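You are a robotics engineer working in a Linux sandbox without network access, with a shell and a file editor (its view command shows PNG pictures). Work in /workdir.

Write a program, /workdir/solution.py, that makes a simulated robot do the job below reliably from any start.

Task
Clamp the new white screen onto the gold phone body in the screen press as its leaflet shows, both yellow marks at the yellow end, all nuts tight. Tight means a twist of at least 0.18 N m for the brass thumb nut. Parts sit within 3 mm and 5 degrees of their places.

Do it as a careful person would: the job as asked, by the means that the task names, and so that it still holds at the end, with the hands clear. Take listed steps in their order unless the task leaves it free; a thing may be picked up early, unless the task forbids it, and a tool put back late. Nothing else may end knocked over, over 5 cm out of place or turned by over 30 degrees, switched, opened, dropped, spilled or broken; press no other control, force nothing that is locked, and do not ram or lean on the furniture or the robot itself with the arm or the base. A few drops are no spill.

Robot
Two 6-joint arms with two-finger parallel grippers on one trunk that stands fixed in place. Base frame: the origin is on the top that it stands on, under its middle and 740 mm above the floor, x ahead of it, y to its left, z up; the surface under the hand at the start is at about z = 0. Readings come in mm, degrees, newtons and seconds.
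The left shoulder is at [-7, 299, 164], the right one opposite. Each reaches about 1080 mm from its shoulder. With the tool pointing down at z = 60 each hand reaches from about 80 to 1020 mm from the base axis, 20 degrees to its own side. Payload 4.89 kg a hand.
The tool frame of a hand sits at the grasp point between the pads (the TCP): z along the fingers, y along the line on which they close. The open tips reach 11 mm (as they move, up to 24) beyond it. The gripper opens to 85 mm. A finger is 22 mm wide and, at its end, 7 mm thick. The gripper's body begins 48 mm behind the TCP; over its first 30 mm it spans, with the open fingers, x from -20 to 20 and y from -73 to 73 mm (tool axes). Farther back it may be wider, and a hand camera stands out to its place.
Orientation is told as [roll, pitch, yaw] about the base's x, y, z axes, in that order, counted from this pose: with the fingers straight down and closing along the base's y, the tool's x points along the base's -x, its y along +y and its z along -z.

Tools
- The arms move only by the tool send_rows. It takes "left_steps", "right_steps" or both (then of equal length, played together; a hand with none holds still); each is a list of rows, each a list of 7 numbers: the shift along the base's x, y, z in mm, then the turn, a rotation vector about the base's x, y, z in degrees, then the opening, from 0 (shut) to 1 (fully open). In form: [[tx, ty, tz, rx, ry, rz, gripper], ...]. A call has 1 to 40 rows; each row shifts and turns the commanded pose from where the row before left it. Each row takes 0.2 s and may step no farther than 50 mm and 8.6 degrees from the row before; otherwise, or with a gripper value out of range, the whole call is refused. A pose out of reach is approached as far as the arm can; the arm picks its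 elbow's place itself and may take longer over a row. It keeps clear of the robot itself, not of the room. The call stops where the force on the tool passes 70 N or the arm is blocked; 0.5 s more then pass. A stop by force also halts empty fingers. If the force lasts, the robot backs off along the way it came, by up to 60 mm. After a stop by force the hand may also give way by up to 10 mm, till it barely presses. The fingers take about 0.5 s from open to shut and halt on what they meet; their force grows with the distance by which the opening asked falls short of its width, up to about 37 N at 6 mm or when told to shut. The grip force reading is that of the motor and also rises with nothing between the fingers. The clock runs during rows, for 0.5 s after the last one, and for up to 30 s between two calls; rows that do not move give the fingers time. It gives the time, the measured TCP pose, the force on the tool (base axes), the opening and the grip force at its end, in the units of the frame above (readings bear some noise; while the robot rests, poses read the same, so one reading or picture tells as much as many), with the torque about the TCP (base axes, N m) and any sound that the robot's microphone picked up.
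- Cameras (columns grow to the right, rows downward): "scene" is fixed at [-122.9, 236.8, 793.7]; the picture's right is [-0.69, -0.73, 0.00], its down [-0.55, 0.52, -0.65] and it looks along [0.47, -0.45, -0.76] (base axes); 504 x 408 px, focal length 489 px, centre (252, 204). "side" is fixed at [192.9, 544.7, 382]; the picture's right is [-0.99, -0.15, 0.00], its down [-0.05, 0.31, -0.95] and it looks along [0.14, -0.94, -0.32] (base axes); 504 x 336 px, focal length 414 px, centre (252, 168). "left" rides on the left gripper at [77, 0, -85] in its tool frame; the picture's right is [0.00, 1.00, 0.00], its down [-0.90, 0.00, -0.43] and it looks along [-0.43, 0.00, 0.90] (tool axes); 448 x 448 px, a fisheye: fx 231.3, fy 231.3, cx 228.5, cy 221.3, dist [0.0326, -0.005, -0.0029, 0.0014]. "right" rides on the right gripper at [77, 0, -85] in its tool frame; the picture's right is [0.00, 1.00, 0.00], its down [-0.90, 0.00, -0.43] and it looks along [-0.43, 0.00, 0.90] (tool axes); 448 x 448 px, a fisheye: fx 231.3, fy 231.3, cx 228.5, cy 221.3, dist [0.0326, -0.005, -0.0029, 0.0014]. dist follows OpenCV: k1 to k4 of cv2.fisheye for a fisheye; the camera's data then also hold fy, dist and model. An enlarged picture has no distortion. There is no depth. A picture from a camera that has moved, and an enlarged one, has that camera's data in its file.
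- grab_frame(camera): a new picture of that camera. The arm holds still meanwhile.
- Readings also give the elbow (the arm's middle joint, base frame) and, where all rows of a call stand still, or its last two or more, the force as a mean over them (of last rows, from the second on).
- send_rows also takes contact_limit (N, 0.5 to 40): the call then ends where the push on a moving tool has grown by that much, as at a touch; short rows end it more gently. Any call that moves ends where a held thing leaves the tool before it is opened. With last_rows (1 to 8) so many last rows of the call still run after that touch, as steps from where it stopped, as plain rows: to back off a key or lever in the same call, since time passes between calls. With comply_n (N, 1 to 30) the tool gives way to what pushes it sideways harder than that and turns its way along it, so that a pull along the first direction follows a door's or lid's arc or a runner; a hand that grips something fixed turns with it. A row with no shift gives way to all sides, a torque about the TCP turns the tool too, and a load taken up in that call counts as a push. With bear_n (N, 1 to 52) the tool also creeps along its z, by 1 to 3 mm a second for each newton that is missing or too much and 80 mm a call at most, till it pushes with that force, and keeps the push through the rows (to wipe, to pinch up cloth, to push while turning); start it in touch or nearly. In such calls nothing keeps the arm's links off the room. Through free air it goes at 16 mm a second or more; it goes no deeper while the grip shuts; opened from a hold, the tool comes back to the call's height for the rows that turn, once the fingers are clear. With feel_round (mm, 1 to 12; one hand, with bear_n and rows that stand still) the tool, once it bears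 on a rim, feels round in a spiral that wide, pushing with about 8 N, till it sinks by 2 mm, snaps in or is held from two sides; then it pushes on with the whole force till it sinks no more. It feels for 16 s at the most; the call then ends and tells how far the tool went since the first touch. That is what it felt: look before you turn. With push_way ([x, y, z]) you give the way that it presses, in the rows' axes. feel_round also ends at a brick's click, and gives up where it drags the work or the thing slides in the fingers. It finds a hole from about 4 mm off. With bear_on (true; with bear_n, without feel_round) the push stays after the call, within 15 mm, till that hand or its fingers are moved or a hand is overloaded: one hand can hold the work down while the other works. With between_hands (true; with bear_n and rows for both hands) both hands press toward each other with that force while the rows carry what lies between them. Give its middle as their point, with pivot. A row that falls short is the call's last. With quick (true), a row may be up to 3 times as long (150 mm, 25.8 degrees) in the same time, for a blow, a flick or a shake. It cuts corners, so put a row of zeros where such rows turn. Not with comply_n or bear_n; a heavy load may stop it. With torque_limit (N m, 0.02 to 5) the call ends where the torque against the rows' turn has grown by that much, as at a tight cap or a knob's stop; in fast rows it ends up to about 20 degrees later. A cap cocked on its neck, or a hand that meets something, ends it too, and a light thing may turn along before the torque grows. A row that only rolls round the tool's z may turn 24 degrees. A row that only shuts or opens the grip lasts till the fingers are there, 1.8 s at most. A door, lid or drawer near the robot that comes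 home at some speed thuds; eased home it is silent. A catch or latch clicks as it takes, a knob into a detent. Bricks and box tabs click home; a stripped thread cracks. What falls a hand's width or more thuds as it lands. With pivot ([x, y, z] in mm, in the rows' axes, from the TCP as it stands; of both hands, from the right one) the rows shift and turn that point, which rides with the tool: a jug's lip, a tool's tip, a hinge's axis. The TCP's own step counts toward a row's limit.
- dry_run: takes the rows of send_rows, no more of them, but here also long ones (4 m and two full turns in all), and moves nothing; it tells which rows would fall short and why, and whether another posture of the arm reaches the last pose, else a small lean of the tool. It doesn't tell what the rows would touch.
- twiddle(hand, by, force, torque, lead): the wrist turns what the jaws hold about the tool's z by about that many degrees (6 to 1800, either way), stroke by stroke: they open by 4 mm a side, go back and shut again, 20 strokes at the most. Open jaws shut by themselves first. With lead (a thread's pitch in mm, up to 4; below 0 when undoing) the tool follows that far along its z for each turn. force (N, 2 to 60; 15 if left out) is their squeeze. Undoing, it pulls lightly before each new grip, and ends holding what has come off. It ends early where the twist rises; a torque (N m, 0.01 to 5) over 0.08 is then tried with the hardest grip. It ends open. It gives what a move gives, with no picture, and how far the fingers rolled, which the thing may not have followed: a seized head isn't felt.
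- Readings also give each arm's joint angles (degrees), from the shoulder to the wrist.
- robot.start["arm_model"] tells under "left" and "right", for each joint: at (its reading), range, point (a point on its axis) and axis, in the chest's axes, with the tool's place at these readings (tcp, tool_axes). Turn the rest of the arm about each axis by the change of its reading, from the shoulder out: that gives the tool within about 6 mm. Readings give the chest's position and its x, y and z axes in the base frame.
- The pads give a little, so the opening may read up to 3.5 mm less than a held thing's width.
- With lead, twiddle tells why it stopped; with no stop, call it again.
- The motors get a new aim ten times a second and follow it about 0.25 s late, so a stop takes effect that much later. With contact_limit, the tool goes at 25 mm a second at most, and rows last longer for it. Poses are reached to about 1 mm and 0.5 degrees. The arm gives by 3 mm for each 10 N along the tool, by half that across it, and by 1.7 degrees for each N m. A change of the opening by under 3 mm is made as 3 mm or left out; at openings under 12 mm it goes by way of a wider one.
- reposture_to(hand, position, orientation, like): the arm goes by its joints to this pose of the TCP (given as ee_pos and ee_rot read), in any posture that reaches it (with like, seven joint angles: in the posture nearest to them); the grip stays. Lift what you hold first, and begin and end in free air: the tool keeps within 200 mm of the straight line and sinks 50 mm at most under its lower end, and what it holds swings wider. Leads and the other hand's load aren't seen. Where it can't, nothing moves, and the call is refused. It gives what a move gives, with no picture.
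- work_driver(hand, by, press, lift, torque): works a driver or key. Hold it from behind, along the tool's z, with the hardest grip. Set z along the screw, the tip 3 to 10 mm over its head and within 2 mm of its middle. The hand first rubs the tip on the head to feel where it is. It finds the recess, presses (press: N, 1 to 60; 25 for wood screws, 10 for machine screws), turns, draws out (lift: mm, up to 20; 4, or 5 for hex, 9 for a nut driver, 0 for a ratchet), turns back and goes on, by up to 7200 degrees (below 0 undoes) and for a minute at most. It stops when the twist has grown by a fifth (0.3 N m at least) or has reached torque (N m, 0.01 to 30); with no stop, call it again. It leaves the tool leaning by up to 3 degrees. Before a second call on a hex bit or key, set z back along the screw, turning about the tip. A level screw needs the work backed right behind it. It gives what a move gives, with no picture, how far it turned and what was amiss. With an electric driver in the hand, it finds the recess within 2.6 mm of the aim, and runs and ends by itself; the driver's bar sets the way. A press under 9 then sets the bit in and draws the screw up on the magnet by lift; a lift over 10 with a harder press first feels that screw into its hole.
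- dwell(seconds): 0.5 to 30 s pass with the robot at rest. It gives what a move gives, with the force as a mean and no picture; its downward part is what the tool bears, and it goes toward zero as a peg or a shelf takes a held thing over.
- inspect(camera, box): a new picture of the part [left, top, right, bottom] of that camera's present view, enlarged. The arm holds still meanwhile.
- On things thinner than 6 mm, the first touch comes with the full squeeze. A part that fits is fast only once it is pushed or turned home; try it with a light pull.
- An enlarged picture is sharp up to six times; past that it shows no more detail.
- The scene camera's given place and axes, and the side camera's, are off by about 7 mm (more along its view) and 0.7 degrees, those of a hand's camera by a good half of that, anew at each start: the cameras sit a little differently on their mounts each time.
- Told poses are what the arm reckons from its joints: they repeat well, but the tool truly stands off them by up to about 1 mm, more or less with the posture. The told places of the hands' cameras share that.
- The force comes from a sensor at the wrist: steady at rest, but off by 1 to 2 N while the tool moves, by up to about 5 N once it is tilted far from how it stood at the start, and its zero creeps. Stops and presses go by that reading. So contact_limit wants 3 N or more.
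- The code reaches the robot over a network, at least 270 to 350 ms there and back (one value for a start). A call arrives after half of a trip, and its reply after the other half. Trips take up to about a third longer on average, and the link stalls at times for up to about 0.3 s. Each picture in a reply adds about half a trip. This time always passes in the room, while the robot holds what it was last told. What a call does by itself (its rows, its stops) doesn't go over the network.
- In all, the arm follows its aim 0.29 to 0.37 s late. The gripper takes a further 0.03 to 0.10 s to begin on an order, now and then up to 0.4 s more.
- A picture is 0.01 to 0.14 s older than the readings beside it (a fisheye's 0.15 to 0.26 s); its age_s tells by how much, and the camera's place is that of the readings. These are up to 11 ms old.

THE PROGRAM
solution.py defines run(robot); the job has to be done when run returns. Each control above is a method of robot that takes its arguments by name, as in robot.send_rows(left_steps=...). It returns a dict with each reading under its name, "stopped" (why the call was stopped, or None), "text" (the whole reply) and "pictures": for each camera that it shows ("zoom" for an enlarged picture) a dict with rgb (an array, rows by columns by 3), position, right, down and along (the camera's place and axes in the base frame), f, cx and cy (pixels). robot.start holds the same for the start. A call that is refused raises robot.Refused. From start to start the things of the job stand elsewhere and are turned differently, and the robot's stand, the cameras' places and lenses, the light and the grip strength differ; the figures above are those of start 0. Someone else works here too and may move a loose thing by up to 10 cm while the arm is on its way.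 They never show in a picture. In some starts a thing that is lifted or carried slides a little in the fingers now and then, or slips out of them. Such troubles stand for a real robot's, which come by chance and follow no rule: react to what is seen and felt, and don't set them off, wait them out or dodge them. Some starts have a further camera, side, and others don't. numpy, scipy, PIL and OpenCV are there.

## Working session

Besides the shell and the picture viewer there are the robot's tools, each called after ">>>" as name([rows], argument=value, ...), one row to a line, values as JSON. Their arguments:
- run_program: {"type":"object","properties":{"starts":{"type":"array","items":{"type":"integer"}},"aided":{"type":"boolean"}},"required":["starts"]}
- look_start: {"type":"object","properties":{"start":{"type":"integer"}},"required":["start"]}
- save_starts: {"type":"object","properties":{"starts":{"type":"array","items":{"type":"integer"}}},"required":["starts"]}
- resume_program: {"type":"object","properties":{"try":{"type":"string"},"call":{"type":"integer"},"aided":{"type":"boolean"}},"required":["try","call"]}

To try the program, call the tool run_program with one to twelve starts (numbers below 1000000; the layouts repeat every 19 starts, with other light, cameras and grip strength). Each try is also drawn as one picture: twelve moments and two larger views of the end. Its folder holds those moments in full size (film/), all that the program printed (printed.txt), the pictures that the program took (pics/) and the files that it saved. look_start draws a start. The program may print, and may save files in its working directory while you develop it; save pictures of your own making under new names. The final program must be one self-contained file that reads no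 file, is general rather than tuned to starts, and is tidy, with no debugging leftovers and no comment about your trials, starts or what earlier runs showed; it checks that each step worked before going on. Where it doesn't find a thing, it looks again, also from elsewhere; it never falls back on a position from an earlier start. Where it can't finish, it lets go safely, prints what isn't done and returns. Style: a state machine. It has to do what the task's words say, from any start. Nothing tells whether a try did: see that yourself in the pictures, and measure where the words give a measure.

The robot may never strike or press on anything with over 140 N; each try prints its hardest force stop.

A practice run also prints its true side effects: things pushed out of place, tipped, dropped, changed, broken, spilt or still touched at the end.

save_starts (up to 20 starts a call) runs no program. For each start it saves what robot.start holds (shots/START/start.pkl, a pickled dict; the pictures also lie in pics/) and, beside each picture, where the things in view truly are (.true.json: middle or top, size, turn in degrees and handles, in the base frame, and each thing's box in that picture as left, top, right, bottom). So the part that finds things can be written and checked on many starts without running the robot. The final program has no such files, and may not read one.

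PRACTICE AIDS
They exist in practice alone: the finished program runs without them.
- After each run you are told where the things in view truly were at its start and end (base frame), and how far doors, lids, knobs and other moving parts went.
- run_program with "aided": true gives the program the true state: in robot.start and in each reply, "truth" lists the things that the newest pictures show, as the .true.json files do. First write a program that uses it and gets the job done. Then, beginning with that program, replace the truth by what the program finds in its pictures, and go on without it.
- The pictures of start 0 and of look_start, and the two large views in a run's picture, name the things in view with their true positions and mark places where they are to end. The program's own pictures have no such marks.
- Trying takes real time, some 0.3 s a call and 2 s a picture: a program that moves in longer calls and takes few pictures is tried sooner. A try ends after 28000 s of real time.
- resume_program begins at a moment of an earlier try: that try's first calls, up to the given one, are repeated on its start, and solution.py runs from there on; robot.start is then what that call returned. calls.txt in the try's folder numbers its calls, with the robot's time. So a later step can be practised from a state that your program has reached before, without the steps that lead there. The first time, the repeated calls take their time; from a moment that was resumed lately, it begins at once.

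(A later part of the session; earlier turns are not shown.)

```bash
cd /workdir && cat src/40_view.py src/50_see.py src/60_plan.py
```

```text
# ---------------------------------------------------------------- pictures

def project(lens, points):
    """Pixels of points that are given in the camera's frame."""
    if lens.get("model") != "fisheye":
        plane = points[..., :2] / np.maximum(points[..., 2:], 1e-3)
    else:
        radius = np.maximum(np.hypot(points[..., 0], points[..., 1]), 1e-9)
        angle = np.minimum(np.arctan2(radius, points[..., 2]), 1.5)
        bent = angle * np.polyval([*lens["dist"][::-1], 1.0], angle ** 2)
        plane = points[..., :2] * (bent / radius)[..., None]
    return plane * [lens["f"], lens.get("fy", lens["f"])] + [lens["cx"] - 0.5, lens["cy"] - 0.5]


def tones(rgb):
    """Brightness, warmth (red over blue) and redness (red over green), all logarithmic."""
    logs = np.log(np.asarray(rgb, np.float32) + 14.0)
    return np.stack([logs.mean(-1), logs[..., 0] - logs[..., 2], logs[..., 0] - logs[..., 1]], -1)


class View:
    """A picture of a hand camera, with the pose of the hand that took it."""

    def __init__(self, picture, arm):
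        self.lens = picture
        self.arm = arm
        self.rgb = np.asarray(picture["rgb"], np.float32)
        self.hand = frame(arm.pose)
        self.opening = arm.width

    def camera(self):
        return self.hand @ self.arm.mount()

    def pixels(self, points):
        return project(self.lens, moved(inverse(self.camera()), points))

    def holds(self, pixels, margin=1.0):
        size = np.array(self.rgb.shape[1::-1])
        inside = np.all((pixels >= margin) & (pixels <= size - 1 - margin), -1)
        if self.lens.get("model") == "fisheye":
            inside &= np.linalg.norm(pixels - [self.lens["cx"], self.lens["cy"]], axis=-1) < 1.08 * self.lens["f"]
        return inside

    def sample(self, pixels, image=None):
        pixels = pixels.astype(np.float32)
        image = self.rgb if image is None else image
        return cv2.remap(image, pixels[..., 0], pixels[..., 1], cv2.INTER_LINEAR, borderMode=cv2.BORDER_REPLICATE)

    def from_above(self, place, half, grain):
        """The picture as it falls on the xy plane of a frame: colours, where they are valid, and the points."""
        xs, ys = (np.arange(-int(h / grain), int(h / grain) + 1) * grain for h in half)
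        points = moved(place, np.stack([*np.meshgrid(xs, ys), np.zeros((len(ys), len(xs)))], -1))
        pixels = self.pixels(points)
        spread = 0.4 * grain * self.lens["f"] / np.linalg.norm(place[:3, 3] - self.camera()[:3, 3])
        return self.sample(pixels, cv2.GaussianBlur(self.rgb, (0, 0), max(spread, 0.3))), self.holds(pixels), points


# ---------------------------------------------------------------- finding and measuring

GLOSS_WEIGHT = 0.1
LIKELY, CERTAIN, EXPECTED, MEASURED, FIXED = 0.7, 0.8, 1.0, 2.0, 3.0
GOOD_FIT = 0.6
PROP = 22.0
YELLOWNESS = np.float32([[0.15, 0.0, 0.0], [0.0, 1.0, 0.0], [0.0, -1.0, 0.0]])


def template(kind, yaw, grain, ground):
    """The tones of a thing seen from above on a ground of that colour, and the weight of each pixel."""
    border = 5.0
    count = int((kind.radius + border) / grain) + 1
    axis = np.arange(-count, count + 1) * grain
    points = np.stack(np.meshgrid(axis, axis), -1) @ flat(0.0, 0.0, yaw=yaw)[:2, :2]
    rgb = np.full(points.shape[:2] + (3,), ground, np.float32)
    for shape, colour in kind.paint:
        rgb += np.clip(0.5 - shape.distance(points) / grain, 0.0, 1.0)[..., None] * (colour - rgb)
    outside = kind.shape.distance(points)
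    weight = np.where(outside < 0.0, 1.0, 1.0 if kind.small else 0.4) * (outside < border)
    if kind.glossy:
        weight[kind.glossy.distance(points) < 0.0] = GLOSS_WEIGHT
    return tones(cv2.GaussianBlur(rgb, (0, 0), 0.7)), (weight / weight.sum()).astype(np.float32)


def search(view, kind, around, span, grain, yaws=None, least=0.45):
    """Places within a span round a frame where the picture looks like the thing: (score, frame), best first."""
    if yaws is None:
        yaws = np.arange(0.0, kind.symmetry, 10.0 if kind.small else 6.0) if kind.symmetry else [0.0]
    half = span + kind.radius + 5.0
    rgb, valid, points = view.from_above(around @ flat(0.0, 0.0, kind.face), (half, half), grain)
    if not valid.any():
        return []
    ground, emphasis = MAT_RGB, np.diag(np.float32([0.6 if kind.small else 1.0, 1.0, 1.4]))
    if kind.small and around[2, 3] > PLATE_TOP - 8.0:
        ground, emphasis = PLATE_RGB, YELLOWNESS
    image, valid = tones(rgb) @ emphasis, valid.astype(np.float32)
    layers = np.dstack([image, (image ** 2).sum(-1)])
    best, best_yaw = np.full(valid.shape, -1.0), np.zeros(valid.shape)
    for yaw in yaws:
        pattern, weight = template(kind, yaw, grain, ground)
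        pattern = pattern @ emphasis
        pattern -= (pattern * weight[..., None]).sum((0, 1))
        shared = sum(cv2.filter2D(image[..., c], -1, pattern[..., c] * weight) for c in range(3))
        means = cv2.filter2D(layers, -1, weight)
        spread = means[..., 3] - (means[..., :3] ** 2).sum(-1) + ((pattern ** 2).sum(-1) * weight).sum()
        score = 2.0 * shared / spread * (cv2.filter2D(valid, -1, weight) > 0.85)
        best_yaw[score > best] = yaw
        best = np.maximum(best, score)
    best[np.abs(moved(inverse(around), points)[..., :2]).max(-1) > span] = -1.0
    found = []
    while best.max() > least and len(found) < 30:
        at = np.unravel_index(best.argmax(), best.shape)
        place = around @ flat(*moved(inverse(around), points[at])[:2], yaw=best_yaw[at])
        found.append((float(best[at]), place))
        best[np.linalg.norm(points - points[at], axis=-1) < 1.6 * kind.shape.half.min()] = -1.0
    return found


def hidden_by_fingers(view, points):
    """Tells for each point whether a finger stands between it and the camera."""
    to_hand = inverse(view.hand)
    eye = moved(to_hand, view.camera()[:3, 3])
    rays = moved(to_hand, points) - eye
    rays[np.abs(rays) < 1e-9] = 1e-9
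    inner, hidden = view.opening / 2.0, np.zeros(len(points), bool)
    low, high = np.array([-12.5, inner - 1.5, -tip_depth(view.opening) - 1.0]), np.array([12.5, inner + 16.0, 60.0])
    for mirror in ([1.0, 1.0, 1.0], [1.0, -1.0, 1.0]):
        shares = np.sort([(low * mirror - eye) / rays, (high * mirror - eye) / rays], axis=0)
        hidden |= shares[0].max(-1) < np.minimum(shares[1].min(-1), 1.0)
    return hidden


def trace(view, kind, place, reach):
    """Looks up to `reach` mm across each edge of the thing for that edge in the picture.

    Gives the model's points, the pixels found for them, the edges' normals in
    the picture scaled to mm, and how many points should have been in sight.
    """
    eye = moved(inverse(place), view.camera()[:3, 3])
    parts, expected = [], 0
    for edge in kind.edges:
        points = edge.points.copy()
        points[((eye - points) * edge.normals).sum(1) > 0.0, 2] = edge.foot
        world = moved(place, points)
        pixels = view.pixels(world)
        along = view.pixels(moved(place, points + 0.1 * np.cross(edge.normals, [0.0, 0.0, 1.0]))) - pixels
        along /= np.linalg.norm(along, axis=1, keepdims=True)
        outward = view.pixels(moved(place, points + 0.1 * edge.normals)) - pixels
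        across = along[:, ::-1] * [1.0, -1.0]
        scale = (outward * across).sum(1) / 0.1
        across, scale = across * np.sign(scale)[:, None], np.abs(scale)
        seen = view.holds(pixels, 4.0) & ~hidden_by_fingers(view, world)
        if not seen.any():
            continue
        expected += seen.sum()
        width = max(2.0, reach * np.median(scale[seen]))
        steps = np.arange(-int(2.0 * width) - 6, int(2.0 * width) + 7) * 0.5
        lines = pixels[:, None] + steps[None, :, None] * across[:, None]
        profile = sum(view.sample(lines + k * along[:, None]) for k in (-2, -1, 0, 1, 2)) / 5.0
        fall = -2.0 * np.gradient(cv2.GaussianBlur(profile, (7, 1), 1.2), axis=1)
        fall = fall @ edge.tone if edge.tone else 0.7 * np.linalg.norm(fall, axis=-1)
        peak = 6 + (fall * np.exp(-0.5 * (steps / width) ** 2))[:, 6:-6].argmax(1)
        each = np.arange(len(points))
        for _ in range(3):
            peak = peak - 1 + np.stack([fall[each, peak + k] for k in (-1, 0, 1)], 1).argmax(1)
        before, top, after = (fall[each, peak + k] for k in (-1, 0, 1))
        shift = steps[peak] + 0.25 * (before - after) / np.minimum(before - 2.0 * top + after, -1e-6)
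        good = seen & (top > max(2.5, 0.25 * np.median(top[seen]))) & (top >= before) & (top >= after)
        parts.append((points[good], (pixels + shift[:, None] * across)[good], (across / scale[:, None])[good]))
    if not parts:
        return np.zeros((0, 3)), np.zeros((0, 2)), np.zeros((0, 2)), 0
    return (*(np.concatenate(column) for column in zip(*parts)), expected)


def measure(views, kind, place, freedom, reaches=(2.5, 1.2, 0.6, 0.4), mount_of=None):
    """Fits the thing's edges to the pictures. Gives its frame and the share of its edges that agree.

    `freedom` tells how far each of the six numbers of its pose may be off. With `mount_of`,
    the way in which that arm's camera sits on its mount is fitted too.
    """
    slack = np.r_[freedom, [8.0] * 3 + [1.0] * 3 if mount_of else []]
    free = slack > 0.0
    values = np.r_[np.zeros(6), mount_of.mount_error if mount_of else []]
    lift = flat(0.0, 0.0, kind.face)

    def apply(guess):
        values[free] = guess
        if mount_of:
            mount_of.mount_error = values[6:].copy()
        return place @ lift @ frame(values[:6]) @ inverse(lift)

    def misses(guess, traces):
        where = apply(guess)
        return np.concatenate([((view.pixels(moved(where, points)) - pixels) * normals).sum(1)
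                               for view, (points, pixels, normals, _) in zip(views, traces)])

    for reach in reaches:
        traces = [trace(view, kind, apply(values[free]), reach) for view in views]
        if sum(len(found[0]) for found in traces) < 16:
            return place, 0.0
        soft = reach / 4.0
        fit = least_squares(lambda guess: np.r_[misses(guess, traces), 0.3 * soft * guess / slack[free]],
                            values[free], loss="cauchy", f_scale=soft, max_nfev=25)
        apply(fit.x)
    agree = (np.abs(misses(fit.x, traces)) < 0.9 * reaches[-1]).sum()
    return apply(fit.x), float(agree / sum(found[3] for found in traces))


def crossing(rays):
    """The point that is nearest to all rays, each given by two of its points."""
    matrix, vector = np.zeros((3, 3)), np.zeros(3)
    for start, through in rays:
        way = (through - start) / np.linalg.norm(through - start)
        across = np.eye(3) - np.outer(way, way)
        matrix, vector = matrix + across, vector + across @ start
    return np.linalg.solve(matrix, vector)


def freedom_of(kind, tilt):
    """How far the pose of a thing that has just been found may be off."""
    return [5.0, 5.0, 5.0, tilt, tilt, 5.0 if kind.symmetry else 0.0]


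def right_way_round(views, kind, place):
    """The frame of the body or the screen, turned end for end if its yellow mark shows at the other end."""
    if kind not in (BODY, SCREEN):
        return place
    patch = np.array([[(MARK.middle[0] + x, y, kind.face) for x in (-2.5, 2.5) for y in range(-10, 11, 4)]])
    turned, lead = place @ flat(0.0, 0.0, yaw=180.0), 0.0
    for view in views:
        ends = [view.pixels(moved(end, patch)) for end in (place, turned)]
        if all(view.holds(end).all() for end in ends):
            here, there = (np.median(view.sample(end) @ YELLOW) for end in ends)
            lead += there - here
    return turned if lead > 20.0 else place


def spot_in(view, kind, guess):
    """The best match for a thing near a guess in a picture from high above, as (likeness, frame), or None."""
    if kind.small:
        found = search(view, kind, guess, 32.0, 0.7)
    else:
        found = search(view, kind, guess, 32.0, 1.5, np.r_[-12.0:13.0:3.0, 168.0:193.0:3.0])
    return max(found, key=lambda match: match[0] - apart(match[1], guess) / 200.0, default=None)


def recognise(views, kind, guess):
    """How well two pictures from high above show a thing of this kind near the guess (0: not), and its frame."""
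    rays, scores = [], []
    for view in views:
        match = spot_in(view, kind, guess)
        if match is None:
            return 0.0, None
        scores.append(match[0])
        guess = match[1]
        rays.append((view.camera()[:3, 3], moved(guess, [0.0, 0.0, kind.face])))
    place = flat(*crossing(rays) - rays[-1][1]) @ guess
    note("recognise", kind.name, bool(kind.tipped), np.array(scores), pose_of(place))
    if not -20.0 < place[2, 3] < 75.0:
        return 0.0, None
    if not kind.edges:
        return min(scores) * (min(scores) > LIKELY), place
    place, _ = measure(views, kind, place, freedom_of(kind, 0.0 if kind.small else 5.0), (4.0, 2.5, 1.2, 0.8))
    place = right_way_round(views, kind, place)
    sideways = np.multiply(freedom_of(kind, 0.0), [1.0, 1.0, 0.0, 0.0, 0.0, 1.0])
    support = max(measure([view], kind, place, sideways, (1.2, 0.8))[1] for view in views)
    note("  measured", pose_of(place), _, support)
    return EXPECTED * (support > GOOD_FIT and min(scores) > 0.55), place


def stances(kind, place):
    """The frames in which a thing may lie there: flat and, if it is large, propped up on any side."""
    yield place
    for angle in () if kind.small else range(0, 360, 45):
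        roll, pitch = PROP * direction(angle)
        rise = np.abs(np.sin(np.radians([pitch, roll]))) @ kind.shape.half
        yield flat(*place[:2, 3], rise, yaw_of(place)) @ frame([0.0, 0.0, 0.0, roll, pitch, 0.0])


def fit_near(view, kind, guess, reach):
    """Measures a thing in a picture from close by. Gives its frame and the share of its edges that agree."""
    yaws = np.arange(-2.0, 2.1) * reach / 3.0 if kind.symmetry else None
    found = search(view, kind, guess, reach, 0.5 if kind.small else 1.0, yaws, 0.2)
    fits = [measure([view], kind, start, freedom_of(kind, 5.0)) for start in [guess] + [at for _, at in found[:1]]]
    fits.append(measure([view], kind, guess, freedom_of(kind, 5.0), (1.2, 0.6, 0.4)))
    place, support = max(fits, key=lambda fit: fit[1])
    note("  look", kind.name, bool(kind.tipped), pose_of(inverse(guess) @ place), support)
    return right_way_round([view], kind, place), support


# ---------------------------------------------------------------- choosing grips

LEANS = (0.0, 8.0, -8.0, 15.0, -15.0, 22.0, -22.0, 30.0, -30.0, 38.0, 45.0, 51.0, 58.0, 65.0)
TIPPING_LEAN = 55.0
TOPPLING_TURN = 118.0
HOVER = 35.0


@dataclass(eq=False)
class Thing:
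    """A thing and its frame. The score is its likeness in a survey, or EXPECTED, MEASURED or FIXED."""

    kind: Kind
    place: np.ndarray
    score: float

    def face(self):
        return moved(self.place, [0.0, 0.0, self.kind.face])

    def gap(self, points):
        """How far the nearest of these points is from the thing; height above it counts fourfold."""
        local = moved(inverse(self.place), points)
        return min(np.maximum(shape.distance(local), 4.0 * (local[:, 2] - top)).min()
                   for shape, top in self.kind.blocks)

    def top_at(self, point):
        """How high the thing reaches above the table at that point."""
        local = moved(inverse(self.place), point)
        tops = [self.place[2, 3] + top for shape, top in self.kind.blocks if shape.distance(local) < 2.0]
        return max(tops, default=0.0)


@dataclass(eq=False)
class Way:
    """How a thing is moved: its frames before and after, and the hand's frame in its own."""

    start: np.ndarray
    target: np.ndarray
    grip: np.ndarray
    cost: float


def alike(pose, other):
    return np.linalg.norm(pose[:3] - other[:3]) < 15.0 and all(np.abs(wrap(pose - other))[3:] < (20.0, 20.0, 40.0))


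def resting(kind, place, floor):
    """The frame of a thing that lies almost level, made level and set on the surface that it is close to."""
    if tilt_of(place) > 3.5 and not kind.small:
        return place
    x, y, z = moved(place, [0.0, 0.0, kind.face]) - [0.0, 0.0, kind.face]
    surface = min((floor, max(floor, kind.rests_at)), key=lambda height: abs(height - z))
    return flat(x, y, surface if abs(surface - z) < (10.0 if kind.small else 3.5) else z, yaw_of(place))


def span(kind):
    """The opening with which the fingers come down round a thing."""
    return kind.width + 10.0


def grip_on(kind, yaw, lean, shift=0.0):
    """The hand's frame in that of the thing it holds. It leans about the line on which the fingers close."""
    along = np.clip(0.4 * lean, -9.0, 9.0)
    rise = (11.0 - abs(along)) * np.sin(np.radians(abs(lean)))
    leaning = frame([shift, 0.0, kind.tips + rise, 0.0, lean, 0.0])
    return flat(0.0, 0.0, yaw=yaw) @ leaning @ flat(-along, 0.0, tip_depth(kind.width))


def hand_points(opening):
    """Points on the fingers, and on the gripper's body and the camera."""
    inner, tip = opening / 2.0, -tip_depth(opening)
    fingers = [(x, side * y, tip + rise) for rise in (0.0, 6.0, 12.0, 18.0, 28.0, 38.0, 50.0)
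               for y in (inner, inner + np.interp(rise, [0.0, 18.0, 38.0], [7.0, 12.0, 26.0]))
               for x in (-11.0, -4.0, 4.0, 11.0) for side in (-1.0, 1.0)]
    body = [(x, y, z) for x in (-20.0, 20.0) for y in np.linspace(-1.0, 1.0, 11) * max(inner + 31.0, 62.0)
            for z in (48.0, 65.0)]
    body += [(x, y, 82.0) for x in (-102.0, -82.0, -62.0, 38.0, 55.0) for y in (-15.0, 0.0, 15.0)]
    return fingers, body


def awkwardness(arm, hand, opening, things):
    """How much speaks against working in this pose; infinite where it can't be done."""
    fingers, body = (moved(hand, points) for points in hand_points(opening))
    pose = pose_of(hand)
    if fingers[:, 2].min() < -2.5 or body[:, 2].min() < 12.0:
        return np.inf
    if not (arm.may_reach(pose) and arm.may_reach(arm.raised(pose, HOVER))):
        return np.inf
    near = (thing for thing in things if apart(thing.place, hand) < thing.kind.radius + 150.0)
    gaps = [(thing.gap(np.r_[fingers, body]), thing.score) for thing in near]
    if any(gap < (0.5 if score == FIXED else -1.5) and score > CERTAIN for gap, score in gaps):
        return np.inf
    crowding = sum(np.clip(8.0 - gap, 0.0, 16.0) for gap, _ in gaps)
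    failures = sum(alike(pose, failed) for failed in arm.failed_grips)
    return 0.04 * abs(arm.posture(pose)[3]) + 80.0 * abs(hand[2, 1]) + 4.0 * crowding + 25.0 * failures


def turns_of(kind, place):
    """The frames in which a thing stands in its place equally well."""
    return [place @ flat(0.0, 0.0, yaw=yaw) for yaw in np.arange(0.0, 360.0, kind.symmetry or 15.0)]


def best_ways(arm, kind, takes, targets, things):
    """Finds a target for each of the better takes, given as (frame of the thing, grip, extra cost)."""
    rated = [(extra + awkwardness(arm, start @ grip, span(kind), things), start, grip) for start, grip, extra in takes]
    for cost, start, grip in sorted(rated, key=lambda entry: entry[0])[:8]:
        if cost < np.inf:
            setting = [awkwardness(arm, target @ grip, span(kind), things) for target in targets]
            if min(setting) < np.inf:
                yield Way(start, targets[int(np.argmin(setting))], grip, cost + min(setting))


def grips_on(kind, lean):
    """The grips with that lean, each with what speaks against it."""
    return [(grip_on(kind, yaw, lean, shift), abs(lean) + 20.0 * (abs(shift) > abs(kind.holds[0])))
            for yaw in np.arange(0.0, 360.0, kind.grip_turn) for shift in kind.holds]


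def ways_to_move(arm, thing, places, most_lean, things):
    """Ways in which the arm can take the thing and set it down in one of the places, best first."""
    kind, ways = thing.kind, []
    targets = [target for place in places for target in turns_of(kind, place)]
    for lean in (lean for lean in LEANS if abs(lean) <= most_lean):
        yield from (way for way in ways if way.cost < abs(lean))
        takes = [(thing.place, *grip) for grip in grips_on(kind, lean)]
        ways = [way for way in ways if way.cost >= abs(lean)] + list(best_ways(arm, kind, takes, targets, things))
        ways.sort(key=lambda way: way.cost)
    yield from ways


def tipping(kind):
    """The frame in which a fallen thing is let go, in that of what it then becomes.

    A small thing gets a quarter turn; a flat one is stood on its end and leans over onto its back.
    """
    if kind.small:
        return frame([0.0, 0.0, kind.tipped.waist, 0.0, -90.0, 0.0]) @ flat(0.0, 0.0, -kind.waist)
    end = kind.shape.half[0]
    return frame([end, 0.0, 0.0, 0.0, -TOPPLING_TURN, 0.0]) @ flat(end, 0.0, -kind.face)


def ways_to_tip(arm, thing, places, things):
    """Ways in which the arm can take a fallen thing, tip it and set it down, best first."""
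    kind = thing.kind
    grip = grip_on(kind, 0.0, TIPPING_LEAN, max(0.0, kind.shape.half[0] - 20.0))
    takes = [(start, grip, 0.0) for start in turns_of(kind, thing.place)]
    ways = [way for place in places for way in best_ways(arm, kind, takes, [place @ tipping(kind)], things)]
    return sorted((way for way in ways if way.cost < 35.0), key=lambda way: way.cost)


def way_to_drag(arm, thing, things):
    """The shift that frees a thing best for the fingers and pushes nothing else aside, or None."""
    kind, rated = thing.kind, []
    rim = moved(thing.place, [(*point, 0.5) for point in kind.shape.outline()[0]])
    near = [other for other in things if apart(other.place, thing.place) < other.kind.radius + kind.radius + 100.0]
    needed = [min(other.gap(rim) - 0.5, 3.0) for other in near]
    for angle in range(0, 360, 30):
        for length in range(8, 97, 8):
            shift = np.r_[length * direction(angle), 0.0]
            if any(other.gap(rim + shift) < gap for other, gap in zip(near, needed)):
                break
            place = flat(*thing.place[:2, 3] + shift[:2], 0.0, yaw_of(thing.place))
            cost = min(extra + awkwardness(arm, place @ grip, span(kind), near) for grip, extra in grips_on(kind, 0.0))
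            rated.append((cost + 0.5 * length, shift[:2]))
    cost, shift = min(rated, key=lambda entry: entry[0], default=(np.inf, None))
    return shift if cost < np.inf else None
```

```bash
cd /workdir && sed -n 1,330p src/70_job.py
```

```text
# ---------------------------------------------------------------- looking and handling

SURVEYS = ((430.0, (-65.0, -15.0, 25.0, 58.0)), (330.0, (-85.0, -45.0, -5.0, 35.0, 68.0)),
           (400.0, (-40.0, 5.0, 42.0, 80.0)))
SEAT_HEIGHT = {BODY: BED_TOP, SCREEN: 20.3, PLATE: 23.2, BUFFER: PLATE_TOP, NUT: 48.4}
FALL_HEIGHT = {BODY: BED_TOP, SCREEN: 20.3, PLATE: 45.0, BUFFER: PLATE_TOP, NUT: PLATE_TOP}
GUIDE_DEPTH = {BODY: 3.0, SCREEN: 1.0, PLATE: 31.0, BUFFER: 24.6, NUT: 8.6}
LEAN_AT_SEAT = {BODY: 45.0, SCREEN: 45.0, PLATE: 45.0, BUFFER: 30.0, NUT: 0.0}
SEATED = {BODY: (2.2, 1.3, 1.8), PLATE: (2.2, 1.3, 1.8), BUFFER: (3.0, 5.0, 8.0), NUT: (2.2, 2.2, 5.0)}


def misfit(kind, place, seat):
    """How far a thing is from its seat: sideways, upward, and tilted or turned."""
    off = inverse(seat) @ place
    turn = abs((yaw_of(off) + kind.symmetry / 2.0) % kind.symmetry - kind.symmetry / 2.0) if kind.symmetry else 0.0
    return apart(off, np.eye(4)), off[2, 3], max(tilt_of(off), turn)


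def within(kind, place, seat, limits):
    return place is not None and bool(np.all(np.less(misfit(kind, place, seat), limits)))


def note(*a):
    print(*[np.round(x, 2).tolist() if isinstance(x, (np.ndarray, float)) else x for x in a])


class Bench:
    """What is known about the table, and the skills of the right arm there."""

    def __init__(self, robot):
        self.robot = robot
        self.arm = Arm(robot, "right")
        self.press = None
        self.loose = list(PARTS)
        self.things = []
        self.held = None
        self.tours = 0
        self.in_doubt = False

    def seat(self, kind, stud=(0.0, 0.0)):
        return self.press @ flat(*stud, SEAT_HEIGHT[kind])

    def fixed(self, kind):
        return [thing for thing in self.things if thing.kind is kind and thing.score == FIXED]

    def suspects(self, kind):
        return sorted((thing for thing in self.things if thing.kind.upright is kind and thing.score < FIXED),
                      key=lambda thing: -thing.score)

    def obstacles(self, but=None):
        return [thing for thing in self.things if thing.score > LIKELY and thing is not but]

    def floor(self, place):
        """The height of the surface on which a thing lies there."""
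        return max(thing.top_at(place[:3, 3]) for thing in self.things if thing.score == FIXED)

    def remember(self, kind, place, score):
        """Notes a thing, in place of all that was only suspected there."""
        thing = Thing(kind, place, score)
        self.things = [other for other in self.things if other.score >= MEASURED
                       or kind.shape.distance(moved(inverse(place), other.place[:3, 3])) > 3.0] + [thing]
        return thing

    def done_with(self, kind):
        self.loose.remove(kind)
        self.things = [thing for thing in self.things if thing.kind.upright is not kind or thing.score == FIXED]

    def candidates(self, view, kind, around):
        """Where a picture seems to show a loose thing of this kind, on the table round a frame or on the press."""
        areas = [(around @ flat(0.0, 0.0, kind.rests_at), 300.0)]
        if self.press is not None:
            areas.append((self.press @ flat(0.0, 0.0, FALL_HEIGHT[kind.upright]), 65.0))
        mounted = [view.pixels(point) for thing in self.fixed(BUFFER) + self.fixed(NUT)
                   for point in (thing.face(), thing.place[:3, 3])]
        for area, size in areas:
            for score, place in search(view, kind, area, size, 1.5 if kind.small else 3.5):
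                thing, offset = Thing(kind, place, score), place[:2, 3] - self.arm.base
                if (np.linalg.norm(offset) < 610.0 and abs(heading(offset)) < 115.0
                        and all(np.linalg.norm(view.pixels(thing.face()) - pixel) > 8.0 for pixel in mounted)):
                    yield thing

    def survey(self, also):
        """Looks over the table from above, each time from other places, and notes where loose things seem to be."""
        arm, seen = self.arm, []
        radius, headings = SURVEYS[self.tours % len(SURVEYS)]
        self.tours += 1
        arm.opening = FULL_OPENING
        for angle in headings[::-1] if arm.posture(arm.pose)[0] > 0.0 else headings:
            arm.travel(np.r_[arm.base + radius * direction(angle), 330.0, 0.0, 15.0, angle], ABOVE_ALL)
            view, around = arm.view(), flat(*arm.base + (radius - 70.0) * direction(angle), 0.0, angle)
            seen += [thing for kind in self.loose + also for thing in self.candidates(view, kind, around)]
        self.things, self.in_doubt = [thing for thing in self.things if thing.score >= EXPECTED], False
        for thing in sorted(seen, key=lambda thing: -thing.score):
            reach = thing.kind.upright.shape.half.min() + 8.0
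            if all(apart(other.place, thing.place) > reach for other in self.suspects(thing.kind.upright)):
                self.things.append(thing)
        note("seen", *[f"{t.kind.name.split()[-1]}{'L' if t.kind.tipped else ''}:{t.score:.2f}@{t.place[0, 3]:.0f},{t.place[1, 3]:.0f}" for t in self.things if FIXED > t.score > 0.66])

    def sight(self, thing, aside):
        """An enlarged picture of a suspected thing, from high above and so far to its side."""
        arm, offset = self.arm, thing.place[:2, 3] - self.arm.base
        radius = np.clip(np.linalg.norm(offset) + 20.0, 260.0, 420.0)
        pitch = 20.0 - heading([400.0, max(0.0, np.linalg.norm(offset) - 400.0)])
        angle = np.clip(heading(offset), -95.0, 85.0) + np.degrees(aside / radius)
        arm.opening = FULL_OPENING
        arm.travel(np.r_[arm.base + radius * direction(angle), ABOVE_ALL, 0.0, pitch, angle], ABOVE_ALL)
        return arm.zoom(moved(thing.place, thing.kind.corners(40.0)))

    def examine(self, suspect):
        """Checks a suspected thing from two places. Gives the thing as it is measured, or None."""
        part = suspect.kind.upright
        kinds, views = [part] + FALLEN.get(part, []) + LEANING.get(part, []), [self.sight(suspect, -45.0)]
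        if not any(spot_in(views[0], kind, suspect.place) for kind in kinds):
            note("examine: nothing", part.name, suspect.score, pose_of(suspect.place))
            return None
        views.append(self.sight(suspect, 45.0))
        for guess in stances(part, suspect.place):
            likeness, place, kind = max(((*recognise(views, kind, guess), kind) for kind in kinds),
                                        key=lambda entry: entry[0])
            if likeness and (place[2, 3] > self.floor(place) - 10.0 or not part.small):
                return self.remember(kind, resting(kind, place, self.floor(place)), MEASURED)
        return None

    def locate(self, kind):
        """Finds a loose thing of this kind, upright or fallen over."""
        mistaken = []
        for least in (LIKELY, LIKELY, 0.65, 0.6, 0.5):
            if self.in_doubt:
                self.survey(FALLEN.get(kind, []))
            suspects = [thing for thing in self.suspects(kind) if thing.score > least
                        and all(apart(thing.place, place) > 12.0 for place in mistaken)]
            for suspect in suspects[:5]:
                if suspect.score == MEASURED:
                    return suspect
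                self.things.remove(suspect)
                thing = self.examine(suspect)
                if thing is not None:
                    return thing
                mistaken.append(suspect.place)
            self.in_doubt = True
        raise Trouble(f"no {kind.name} is to be seen")

    def look_closely(self, kind, guess, reach=6.0, least=GOOD_FIT):
        """Measures a thing that is near the hand or in it. Gives its frame, or None if it isn't there."""
        place, support = fit_near(self.arm.zoom(moved(guess, kind.corners(reach + 6.0))), kind, guess, reach)
        return place if support > least else None

    def look_again(self, thing):
        """Measures a thing below the hand once more; a nut may turn out to lie upside down."""
        if not thing.kind.edges:
            return thing
        kind, view = thing.kind, self.arm.zoom(moved(thing.place, thing.kind.corners(12.0)))
        place, support = fit_near(view, kind, thing.place, 6.0)
        if kind is NUT:
            flipped, more = fit_near(view, FLIPPED_NUT, thing.place, 6.0)
            if more > support + 0.08:
                kind, place, support = FLIPPED_NUT, flipped, more
        if support < GOOD_FIT:
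            raise Trouble(f"the {kind.name} is no longer where it was")
        return Thing(kind, resting(kind, place, self.floor(place)), MEASURED)

    def on_stud(self, kind, place, seat):
        """A nut is seen better across the line of sight than along it: slides it along that to the stud."""
        if place is None or kind is not NUT:
            return place
        eye, face = (frame(self.arm.pose) @ self.arm.mount())[:3, 3], moved(place, [0.0, 0.0, kind.face])
        way = face - eye
        share = np.clip(way[:2] @ (seat[:2, 3] - face[:2]) / (way[:2] @ way[:2]), -0.04, 0.04)
        return flat(*share * way) @ place

    def look_at_press(self, kind, seat, limits):
        """Measures a thing at its seat; from other sides too if it isn't within limits. Gives its frame, or None."""
        arm, radial, found = self.arm, heading(seat[:2, 3] - self.arm.base), None
        arm.opening = FULL_OPENING
        for turn in (0.0, -70.0, 60.0):
            yaw = radial + turn
            pose = np.r_[seat[:2, 3] + 30.0 * direction(yaw), 100.0, 0.0, 0.0, yaw]
            if arm.may_reach(pose) and not within(kind, found, seat, limits):
                arm.travel(pose, 100.0)
                place = self.look_closely(kind, seat, least=0.74 if kind is SCREEN else GOOD_FIT)
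                found = found if place is None else self.on_stud(kind, place, seat)
        return found

    def calibrate(self, suspect):
        """Measures the press and the camera's seat on the hand together. Tells whether it is the press."""
        arm, views = self.arm, [self.sight(suspect, 0.0)]
        score, guess = spot_in(views[0], PRESS, suspect.place) or (0.0, None)
        if score < LIKELY:
            return False
        radial = heading(guess[:2, 3] - arm.base)
        for turn, shift, lean in ((-120.0, 20.0, 0.0), (-40.0, -40.0, 0.0), (0.0, 60.0, 25.0), (40.0, 0.0, -15.0),
                                  (120.0, 0.0, 0.0), (80.0, 70.0, 20.0)):
            yaw = radial + turn
            pose = np.r_[guess[:2, 3] + shift * direction(yaw), 125.0, 0.0, lean, yaw]
            if arm.may_reach(pose) and arm.can_follow(arm.route(arm.aim, pose, 125.0)):
                arm.travel(pose, 125.0)
                views.append(arm.zoom(moved(guess, PRESS.corners(5.0))))
        press, support = measure(views, PRESS, guess, [10.0, 10.0, 0.0, 0.0, 0.0, 5.0],
                                 (9.0, 6.0, 4.0, 2.5, 1.5, 1.2), arm)
        note("press", score, len(views), pose_of(press), support, arm.mount_error)
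        if support < 0.8 or len(views) < 4:
            arm.mount_error = np.zeros(6)
            return False
        self.press = press
        self.things = [thing for thing in self.things if thing.kind is not PRESS]
        self.remember(PRESS, press, FIXED)
        return True

    def free_spots(self, thing):
        """Bare places on the table between the parts, where the upright hand has room."""
        things, base, chosen = self.obstacles(thing), self.arm.base, []
        angles = np.arange(0.2 * thing.kind.radius - 12.0, heading(self.press[:2, 3] - base) + 10.0, 4.0)
        spots = [flat(*base + radius * direction(angle), 0.0, angle + (90.0 if thing.kind.tipped else 0.0))
                 for radius in (285, 310, 335) for angle in angles]
        grid = np.linspace(-1.0, 1.0, 9)
        footprint = [(*thing.kind.shape.half * share, 0.0) for share in itertools.product(grid, grid)]
        gaps = [min(35.0, *(other.gap(moved(spot, footprint)) for other in things)) for spot in spots]
        for index in np.argsort(gaps, kind="stable")[::-1]:
            if gaps[index] >= min(max(gaps), max(gaps) / 2.0) and all(apart(spots[index], at) > 40.0 for at in chosen):
                chosen.append(spots[index])
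        return [spot @ flat(0.0, 0.0, yaw=yaw) for spot in chosen[:3] for yaw in (0.0, 180.0)]

    def choose(self, ways):
        """The first way that the arm can follow with some room to spare, or None."""
        arm = self.arm
        for way in itertools.islice(ways, 60):
            take, put = pose_of(way.start @ way.grip), pose_of(way.target @ way.grip)
            take -= 3.0 * arm.outward(take)
            if arm.can_follow(arm.route(arm.aim, take, CARRY_HEIGHT) + arm.route(take, put, CARRY_HEIGHT)):
                return way
        return None

    def reach_down(self, goal):
        """Brings the open fingers down to a pose, slowly at the end; they may touch just short of it."""
        arm = self.arm
        if arm.follow([arm.raised(goal, 6.0)], 4.0, contact_limit=7.0):
            arm.follow([goal], 1.0, contact_limit=5.0)
        if arm.pose[2] - goal[2] > 2.5:
            raise Trouble("the fingers met something on their way down")
        arm.settle(np.r_[goal[:2], max(goal[2], arm.aim[2]), goal[3:]])

    def take(self, thing, way):
        """Picks the thing up after a last look at it, unless that shows it another way round. Tells which."""
        arm, kind = self.arm, thing.kind
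        self.things.remove(thing)
        arm.failed_grips.append(pose_of(way.start @ way.grip))
        arm.opening = span(kind)
        arm.approach(arm.raised(arm.failed_grips[-1], HOVER))
        seen = self.look_again(Thing(kind, way.start, MEASURED))
        if seen.kind is not kind or abs(yaw_of(inverse(way.start) @ seen.place)) > 90.0:
            self.things.append(seen)
            arm.failed_grips.pop()
            return False
        goal = pose_of(seen.place @ way.grip) + max(0.0, 0.2 - kind.tips - seen.place[2, 3]) * UP
        arm.go([arm.raised(goal, HOVER)])
        self.reach_down(goal)
        arm.shut_on(kind.width)
        note("  take", kind.name, arm.pose, goal - arm.pose, "w", arm.width, arm.reply["right_grasp_force"], arm.force)
        if not (arm.grips() and abs(arm.width - kind.width) < 3.5):
            raise Trouble(f"the fingers missed the {kind.name}")
        if kind is SCREEN and seen.place[2, 3] == kind.rests_at and not self.fixed(REST):
            self.things.append(Thing(REST, seen.place @ flat(0.0, 0.0, -kind.rests_at), FIXED))
        self.held = Thing(kind, inverse(frame(arm.pose)) @ seen.place, MEASURED)
        arm.lift(HOVER)
        arm.failed_grips.pop()
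        return True

    def bring(self, target):
        """Carries the held thing over the target and sees how it lies in the fingers. Gives the pose that sets it."""
        arm, held = self.arm, self.held
        arm.travel(pose_of(target @ inverse(held.place)) + max(GUIDE_DEPTH[held.kind] + 15.0, 25.0) * UP)
        place = self.look_closely(held.kind, frame(arm.pose) @ held.place, 9.0)
        if place is None:
            raise Trouble(f"the {held.kind.name} is not in the hand as it should be")
        held.place = inverse(frame(arm.pose)) @ place
        if held.kind is NUT and (np.linalg.norm(held.face()[:2]) > 1.8 or tilt_of(held.place) > 4.0):
            raise Trouble("the nut has slid in the fingers")
        return arm.unwound(pose_of(target @ inverse(held.place)))

    def let_go(self):
        """Opens the fingers a little and takes the hand up."""
        self.held = None
        self.arm.release()
        self.arm.lift(HOVER)

    def set_down(self, target, height=CARRY_HEIGHT):
        """Sets the held thing on the table."""
        goal = pose_of(target @ inverse(self.held.place))
        self.arm.travel(goal + 18.0 * UP, height)
        self.arm.lower(21.0, 4.0)
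        note("  staged", wrap(self.arm.pose - goal))
        self.let_go()

    def put_back(self):
        """Sets the held thing on a bare place."""
        arm, held = self.arm, self.held
        targets = [turn for spot in self.free_spots(held) for turn in turns_of(held.kind, spot)]
        costs = [awkwardness(arm, target @ inverse(held.place), arm.width, self.obstacles()) for target in targets]
        self.set_down(targets[int(np.argmin(costs))])

    def stroke(self, point, path, push):
        """Puts the shut fingertips on a point and leads them along a path with a light push."""
        arm = self.arm
        start = np.r_[point[:2], point[2] + tip_depth(0.0) + 6.0, 0.0, 0.0, heading(point[:2] - arm.base)]
        if not arm.may_reach(start):
            raise Trouble("the upright hand does not reach there")
        arm.opening = 0.0
        arm.travel(start + 20.0 * UP, 100.0)
        arm.go([start], step=10.0)
        if not arm.lower(11.0, 3.0, 0.5):
            raise Trouble("the fingertips touched nothing")
        step = max(1.5, np.linalg.norm(path[-1] - arm.aim[:2]) / 32.0)
        rows = arm.still(4) + arm.rows([np.r_[xy, arm.aim[2:]] for xy in path], step, 8.0)[:34] + arm.still(2)
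        arm.work(self.robot.send_rows, right_steps=rows, bear_n=push)
        arm.lift(HOVER)

    def drag(self, thing):
        """Draws a thing with the fingertips to where there is room to take it."""
        self.arm.failed_grips = []
        shift = way_to_drag(self.arm, thing, self.obstacles(thing))
        self.things.remove(thing)
        note("drag", shift)
        if shift is None:
            raise Trouble(f"the {thing.kind.name} lies where the fingers have no room")
        top = moved(thing.place, [0.0, 0.0, max(height for _, height in thing.kind.blocks)])
        self.stroke(top, [top[:2] + 1.1 * shift], 6.0)
        self.remember(thing.kind, flat(*top[:2] + shift, 0.0, yaw_of(thing.place)), EXPECTED)
```

```bash
cd /workdir && sed -n 331,600p src/70_job.py; cat tools/strip.py; cat /tmp/chaos2.py /tmp/res.py
```

```text
    def rearrange(self, thing):
        """Gets a thing that can't go to its seat as it lies one step nearer to that: tips, moves or drags it."""
        kind, spots, others = thing.kind, self.free_spots(thing), self.obstacles(thing)
        on_table = thing.place[2, 3] < 2.0
        way = self.choose(ways_to_tip(self.arm, thing, spots, others)) if kind.tipped and on_table else None
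        becomes = kind.tipped if way else kind
        elsewhere = [spot for spot in spots if apart(spot, thing.place) > 25.0] or spots
        way = way or self.choose(ways_to_move(self.arm, thing, elsewhere, max(LEANS), others))
        note("rearrange", kind.name, bool(kind.tipped), becomes is not kind, way and way.cost)
        if way is None:
            self.drag(thing)
        elif self.take(thing, way):
            tips = becomes is not kind
            self.set_down(way.target, CARRY_HEIGHT + tips * 1.4 * kind.radius)
            self.remember(becomes, way.target @ inverse(tipping(kind)) if tips else way.target, EXPECTED)

    def fetch(self, kind, seat):
        """Takes a thing of this kind in a grip that suits its seat. Gives the frame in which it is to end."""
        for _ in range(8):
            thing, way = self.locate(kind), None
            failures = sum(apart(frame(grip), thing.place) < 45.0 for grip in self.arm.failed_grips)
            if failures >= 3 and thing.place[2, 3] < 3.0:
                self.drag(thing)
                continue
            if thing.kind is kind:
                way = self.choose(ways_to_move(self.arm, thing, [seat], LEAN_AT_SEAT[kind], self.obstacles(thing)))
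            if way is None:
                self.rearrange(thing)
            elif self.take(thing, way):
                return way.target
        raise Trouble(f"the {kind.name} can't be taken as it lies")

    def insert(self, target, home):
        """Lowers the held thing into its guides until it is less than `home` above the target. Gives that height."""
        arm, kind = self.arm, self.held.kind
        depth = GUIDE_DEPTH[kind]
        for _ in range(3):
            goal = self.bring(target)
            arm.settle(goal + (depth + 1.2) * UP, 0.0 if kind.small else kind.radius)
            arm.lower(depth + 3.2, 5.0, 1.0 if depth > 10.0 else 0.5)
            note("  lowered", arm.pose - goal, arm.force)
            if arm.pose[2] - goal[2] > home:
                arm.work(self.robot.send_rows, right_steps=arm.still(2), bear_n=8.0, feel_round=3.0,
                         push_way=[0.0, 0.0, -1.0])
                note("  felt", arm.pose - goal, arm.force, arm.stopped)
            if not arm.grips():
                raise Trouble(f"the {kind.name} has left the fingers")
            if arm.pose[2] - goal[2] <= home:
                return arm.pose[2] - goal[2]
        raise Trouble(f"the {kind.name} does not go into its place")

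    def lay_on(self, target):
        """Lowers the held thing until it or the fingers touch, and lets it go right over the target."""
        arm, goal = self.arm, self.bring(target)
        arm.go([goal + 8.0 * UP], step=10.0)
        arm.lower(5.0, 4.0, 0.5)
        arm.settle(np.r_[goal[:2], arm.pose[2], goal[3:]], self.held.kind.radius)
        note("  screen at", arm.pose - goal, arm.force)
        self.let_go()

    def rub_in(self, place, seat):
        """Moves the screen round lightly with the fingertips, so that it drops into the body's rim."""
        middle = seat[:2, 3]
        ring = [middle + 1.8 * direction(angle) for angle in range(0, 361, 45)]
        self.stroke(moved(place, [0.0, 0.0, SCREEN.face]), [middle, *ring, middle], 4.0)

    def straddle(self, nut):
        """Brings the open fingers down round a nut on its stud."""
        arm = self.arm
        goal = pose_of(flat(*nut[:3, 3], arm.posture(pose_of(nut))[0]) @ grip_on(NUT, 0.0, 0.0))
        arm.opening = span(NUT)
        arm.travel(goal + 20.0 * UP, goal[2] + 25.0)
        self.reach_down(goal)

    def turn_nut(self, by, torque):
        """Turns the nut between the fingers on; tells whether the twist rose to the torque."""
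        arm = self.arm
        arm.work(self.robot.twiddle, hand=arm.name, by=by, lead=THREAD_PITCH, torque=torque)
        arm.opening = arm.width
        note("  twiddle", arm.pose, arm.reply.get("fingers rolled"), arm.force, arm.stopped)
        return "rose to the torque" in (arm.stopped or "")


# ---------------------------------------------------------------- the state machine

PARKING = np.array([400.0, 430.0, 380.0, 0.0, 0.0, 0.0])
SNUG, TIGHT, TORQUES = 0.07, 0.23, (0.18, 0.3, 0.3)
ON_BODY, ON_STUD = (8.0, 5.0, 5.0), (3.0, 9.0, 8.0)
MOST_TROUBLES = 12
SETBACKS = (Trouble, ValueError)


class Job:
    """Each state is a method that returns the next state. After a trouble the state is begun anew."""

    def __init__(self, robot):
        self.robot = robot
        self.bench = Bench(robot)
        self.arm = self.bench.arm
        self.idle_arm = Arm(robot, "left")
        self.troubles = 0

    def run(self):
        state = self.make_room
        while state is not None:
            try:
                state, self.troubles = state(), 0
            except (*SETBACKS, self.robot.Refused) as trouble:
                step = state.__name__.replace("_", " ")
                print(f"{step}: {trouble}")
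                self.troubles += 1
                self.recover()
                if self.troubles >= MOST_TROUBLES:
                    print(f"Not done: {step}, and the steps after it.")
                    state = None
        self.leave()

    def make_room(self):
        self.idle_arm.travel(PARKING, PARKING[2])
        return self.find_press

    def find_press(self):
        bench = self.bench
        bench.survey([PRESS])
        if not any(bench.calibrate(suspect) for suspect in bench.suspects(PRESS)[:2]):
            raise Trouble("the press is not to be seen")
        return self.lay_body

    def lay_body(self):
        self.mount(BODY, self.bench.seat(BODY))
        self.bench.done_with(BODY)
        return self.lay_screen

    def lay_screen(self):
        bench, body = self.bench, self.bench.fixed(BODY)[0].place
        seat = flat(*body[:2, 3], SEAT_HEIGHT[SCREEN], yaw_of(body))
        place = bench.look_at_press(SCREEN, seat, ON_BODY) if self.troubles else None
        if not within(SCREEN, place, seat, ON_BODY):
            if place is not None:
                bench.remember(SCREEN, place, EXPECTED)
            bench.lay_on(bench.fetch(SCREEN, seat))
            place = bench.look_at_press(SCREEN, seat, ON_BODY)
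        for limits in ((2.0, 1.0, 0.9), (2.2, 1.4, 1.5)):
            if not within(SCREEN, place, seat, ON_BODY):
                raise Trouble("the screen is not on the body")
            bench.rub_in(place, seat)
            place = bench.look_at_press(SCREEN, seat, limits)
            if within(SCREEN, place, seat, limits):
                bench.done_with(SCREEN)
                return self.lay_plate
        raise Trouble("the screen does not lie flat in the body")

    def lay_plate(self):
        self.mount(PLATE, self.bench.seat(PLATE))
        self.bench.done_with(PLATE)
        return self.put_buffer

    def put_buffer(self):
        bench = self.bench
        self.mount(BUFFER, bench.seat(BUFFER, STUDS[len(bench.fixed(BUFFER))]))
        if len(bench.fixed(BUFFER)) < len(STUDS):
            return self.put_buffer
        bench.done_with(BUFFER)
        return self.put_nut

    def put_nut(self):
        bench = self.bench
        seat = bench.seat(NUT, STUDS[len(bench.fixed(NUT))])
        nut = bench.look_at_press(NUT, seat @ flat(0.0, 0.0, 3.0), ON_STUD) if self.troubles else None
        if within(NUT, nut, seat, ON_STUD):
            bench.straddle(flat(*seat[:2, 3], nut[2, 3]))
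        elif bench.insert(bench.fetch(NUT, seat), GUIDE_DEPTH[NUT] - 1.5) < 2.0:
            raise Trouble("the nut does not meet the thread")
        bench.held = None
        self.run_down(seat)
        bench.let_go()
        bench.remember(NUT, seat, FIXED)
        return self.put_nut if len(bench.fixed(NUT)) < len(STUDS) else self.tighten

    def tighten(self):
        """Tightens crosswise in rounds, since each nut takes some load off the others."""
        bench = self.bench
        for torque, stud in itertools.product(TORQUES, STUDS):
            bench.straddle(bench.seat(NUT, stud))
            if not (bench.turn_nut(150.0, torque) or bench.turn_nut(360.0, min(torque, TIGHT))):
                raise Trouble("a nut does not get tight")
            self.arm.lift(25.0)
        return self.review

    def review(self):
        seats = [self.bench.seat(NUT, stud) for stud in STUDS]
        if all(within(NUT, self.bench.look_at_press(NUT, seat, SEATED[NUT]), seat, SEATED[NUT]) for seat in seats):
            print("The screen is clamped.")
        else:
            print("The nuts are tight, but one of them does not seem to sit on its buffer.")
        return None

    def mount(self, kind, seat):
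        """Sees to it that a thing of this kind sits in the seat."""
        bench, limits = self.bench, SEATED[kind]
        place = bench.look_at_press(kind, seat, limits) if self.troubles else None
        if not within(kind, place, seat, limits):
            if place is not None:
                bench.remember(kind, place, EXPECTED)
            bench.insert(bench.fetch(kind, seat), 1.8 if kind is BODY else 3.0)
            bench.let_go()
            place = bench.look_at_press(kind, seat, limits)
            if not within(kind, place, seat, limits):
                raise Trouble(f"the {kind.name} does not sit in its place")
        bench.remember(kind, flat(*place[:2, 3], seat[2, 3], yaw_of(place)), FIXED)

    def run_down(self, seat):
        """Turns the nut between the fingers until it lies on its buffer."""
        arm, bench = self.arm, self.bench
        for turn in (360.0, 1800.0, 1800.0, 1800.0, 1800.0):
            snug = bench.turn_nut(turn, SNUG)
            height = arm.pose[2] - tip_depth(NUT.width) - NUT.tips - seat[2, 3]
            nut = bench.on_stud(NUT, bench.look_closely(NUT, seat @ flat(0.0, 0.0, height)), seat)
            if nut is None:
                raise Trouble("the nut is not on its stud")
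            if snug and within(NUT, nut, seat, SEATED[NUT]):
                return
            if apart(frame(arm.pose), seat) > 1.5:
                bench.straddle(flat(*seat[:2, 3], nut[2, 3]))
        raise Trouble("the nut does not run down")

    def recover(self):
        """Sets down what the hand still holds, takes the hand up and doubts where the loose things are."""
        arm, bench = self.arm, self.bench
        try:
            arm.send(arm.still(4))
            if bench.held is not None and arm.grips():
                bench.put_back()
        except (*SETBACKS, self.robot.Refused) as trouble:
            print(f"recover: {trouble}")
        bench.held, bench.in_doubt = None, True
        arm.release()
        self.rise(CARRY_HEIGHT)

    def rise(self, height):
        self.arm.follow([self.arm.raised(self.arm.aim, max(0.0, height - self.arm.aim[2]))], step=15.0)

    def leave(self):
        self.rise(250.0)


def run(robot):
    Job(robot).run()
"""main.py without the notes -> solution.py; lists long lines and names that are used only once"""
import ast,re,collections
src=open('/workdir/main.py').read()
src=re.sub(r'def note\(\*a\):\n.*\n\n\n','',src)
src=''.join(l for l in src.splitlines(True) if not l.lstrip().startswith('note(') and not l.endswith('# dev\n'))
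src=re.sub(r'\n{4,}','\n\n\n',src)
src=re.sub(r'(?<=\S)\n\n(?=# -{20})','\n\n\n',src)
open('/workdir/solution.py','w').write(src)
tree=ast.parse(src)
print('lines',src.count('\n'),'long',[i+1 for i,l in enumerate(src.split('\n')) if len(l)>120])
use=collections.Counter(); made=set()
for n in ast.walk(tree):
    if isinstance(n,ast.Name): (use.update([n.id]) if isinstance(n.ctx,ast.Load) else made.add(n.id))
    elif isinstance(n,ast.Attribute): (use.update([n.attr]) if isinstance(n.ctx,ast.Load) else made.add(n.attr))
    elif isinstance(n,(ast.FunctionDef,ast.ClassDef)): made.add(n.name)
    elif isinstance(n,ast.arg): made.add(n.arg)
    elif isinstance(n,ast.alias): made.add(n.asname or n.name)
print('unused',sorted(m for m in made if not use[m]))
for f in ast.walk(tree):
    if isinstance(f,ast.FunctionDef):
        st={n.id for n in ast.walk(f) if isinstance(n,ast.Name) and isinstance(n.ctx,ast.Store)}|{a.arg for a in f.args.args}
        ld={n.id for n in ast.walk(f) if isinstance(n,ast.Name) and isinstance(n.ctx,ast.Load)}
        if st-ld-{'_','self'}: print('local unused',f.name,st-ld-{'_','self'})
def exp(robot):
    """fast run in which the fingers are opened once while each kind of part is carried"""
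    watch()
    rng=np.random.default_rng(int(abs(robot.start['left_ee_pos'][1]*10+robot.start['right_ee_pos'][0]*10))+SEED)
    left=dict(DROPS); bring=Bench.bring
    def dropping(self,target):
        arm,held=self.arm,self.held; key=NK[held.kind]
        if left.get(key,0)>0:
            left[key]-=1
            pts=[arm.aim]+arm.route(arm.aim,pose_of(target@inverse(held.place))+max(GUIDE_DEPTH[held.kind]+15.0,25.0)*UP,CARRY_HEIGHT)
            rows=arm.rows(pts[1:],35.0,8.0); n=int(rng.integers(1,len(rows)+1))
            if rng.random()<LATE: n=max(1,len(rows)-int(rng.integers(0,5)))
            rows=rows[:n][:38]; o=min(1.0,(arm.width+8)/85)
            rows[-1][6]=o
            arm.send(rows+[[0.]*6+[o]]*2); arm.aim=arm.pose.copy(); arm.send(arm.still(4))
            b=[(t['centre'],t['yaw']) for t in robot.truth or [] if t['name']==held.kind.name]
            print('DROP',key,arm.pose.round(0)[:3].tolist(),file=sys.stdout)
            raise Trouble('forced drop')
        return bring(self,target)
    Bench.bring=dropping
    def run_down(self,seat): self.bench.turn_nut(360.0,SNUG)
    Job.run_down=run_down
    def tighten(self): print('fast end')
    Job.tighten=tighten
    out=open('notes.txt','w'); real=sys.stdout; sys.stdout=out
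    try: Job(robot).run()
    except Exception: traceback.print_exc(file=out)
    sys.stdout=real; out.close()
    print(*[l[:110] for l in open('notes.txt') if not l.startswith((' ','==','examine','seen','press','recog','rearr','drag','DROP')) and 'forced' not in l][-8:],sep='',end='')
SEED=2; LATE=0.15; DROPS=dict(BODY=1,SCREEN=1,PLATE=1,BUFFER=2,NUT=2)
import glob,re
def exp(robot):
    """goes on from the checkpoint that fits the resumed moment, for STATES successful states"""
    t=robot.start['time']; pos=np.array(robot.start['right_ee_pos']); best=None
    for f in glob.glob('/workdir/runs/0*/notes.txt'):
        for name,call,tt in re.findall(r'== (\w+) call (\d+) t ([\d.]+)',open(f).read()):
            cp=f.split('/')[-2]+f'/cp_{call}.pkl'
            if abs(float(tt)-t)<0.6 and np.abs(pickle.load(open('/workdir/runs/'+cp,'rb'))[0]['pose'][:3]-pos).max()<1: best=(name,cp)
    print(best); watch(); j=restore(robot,best[1]); done=[0]
    def run_down(self,seat): self.bench.turn_nut(360.0,SNUG)
    Job.run_down=run_down
    for n in STATE_NAMES:
        def w(f):
            import functools
            @functools.wraps(f)
            def g(self):
                nxt=f(self); done[0]+=1
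                if done[0]>=STATES or nxt is None or nxt.__name__=='tighten': print('ok'); return None
                return nxt
            return g
        setattr(Job,n,w(getattr(Job,n)))
    first=getattr(j,best[0]); j.make_room=first
    out=open('notes.txt','w'); real=sys.stdout; sys.stdout=out
    try: j.run()
    except Exception: traceback.print_exc(file=out)
    sys.stdout=real; out.close()
    print(*[l[:110].rstrip()+'\n' for l in open('notes.txt') if not l.startswith((' ','==','examine','seen','press','recog'))][-14:],sep='',end='')
STATES=1
STATES=1; MOST_TROUBLES=3
```

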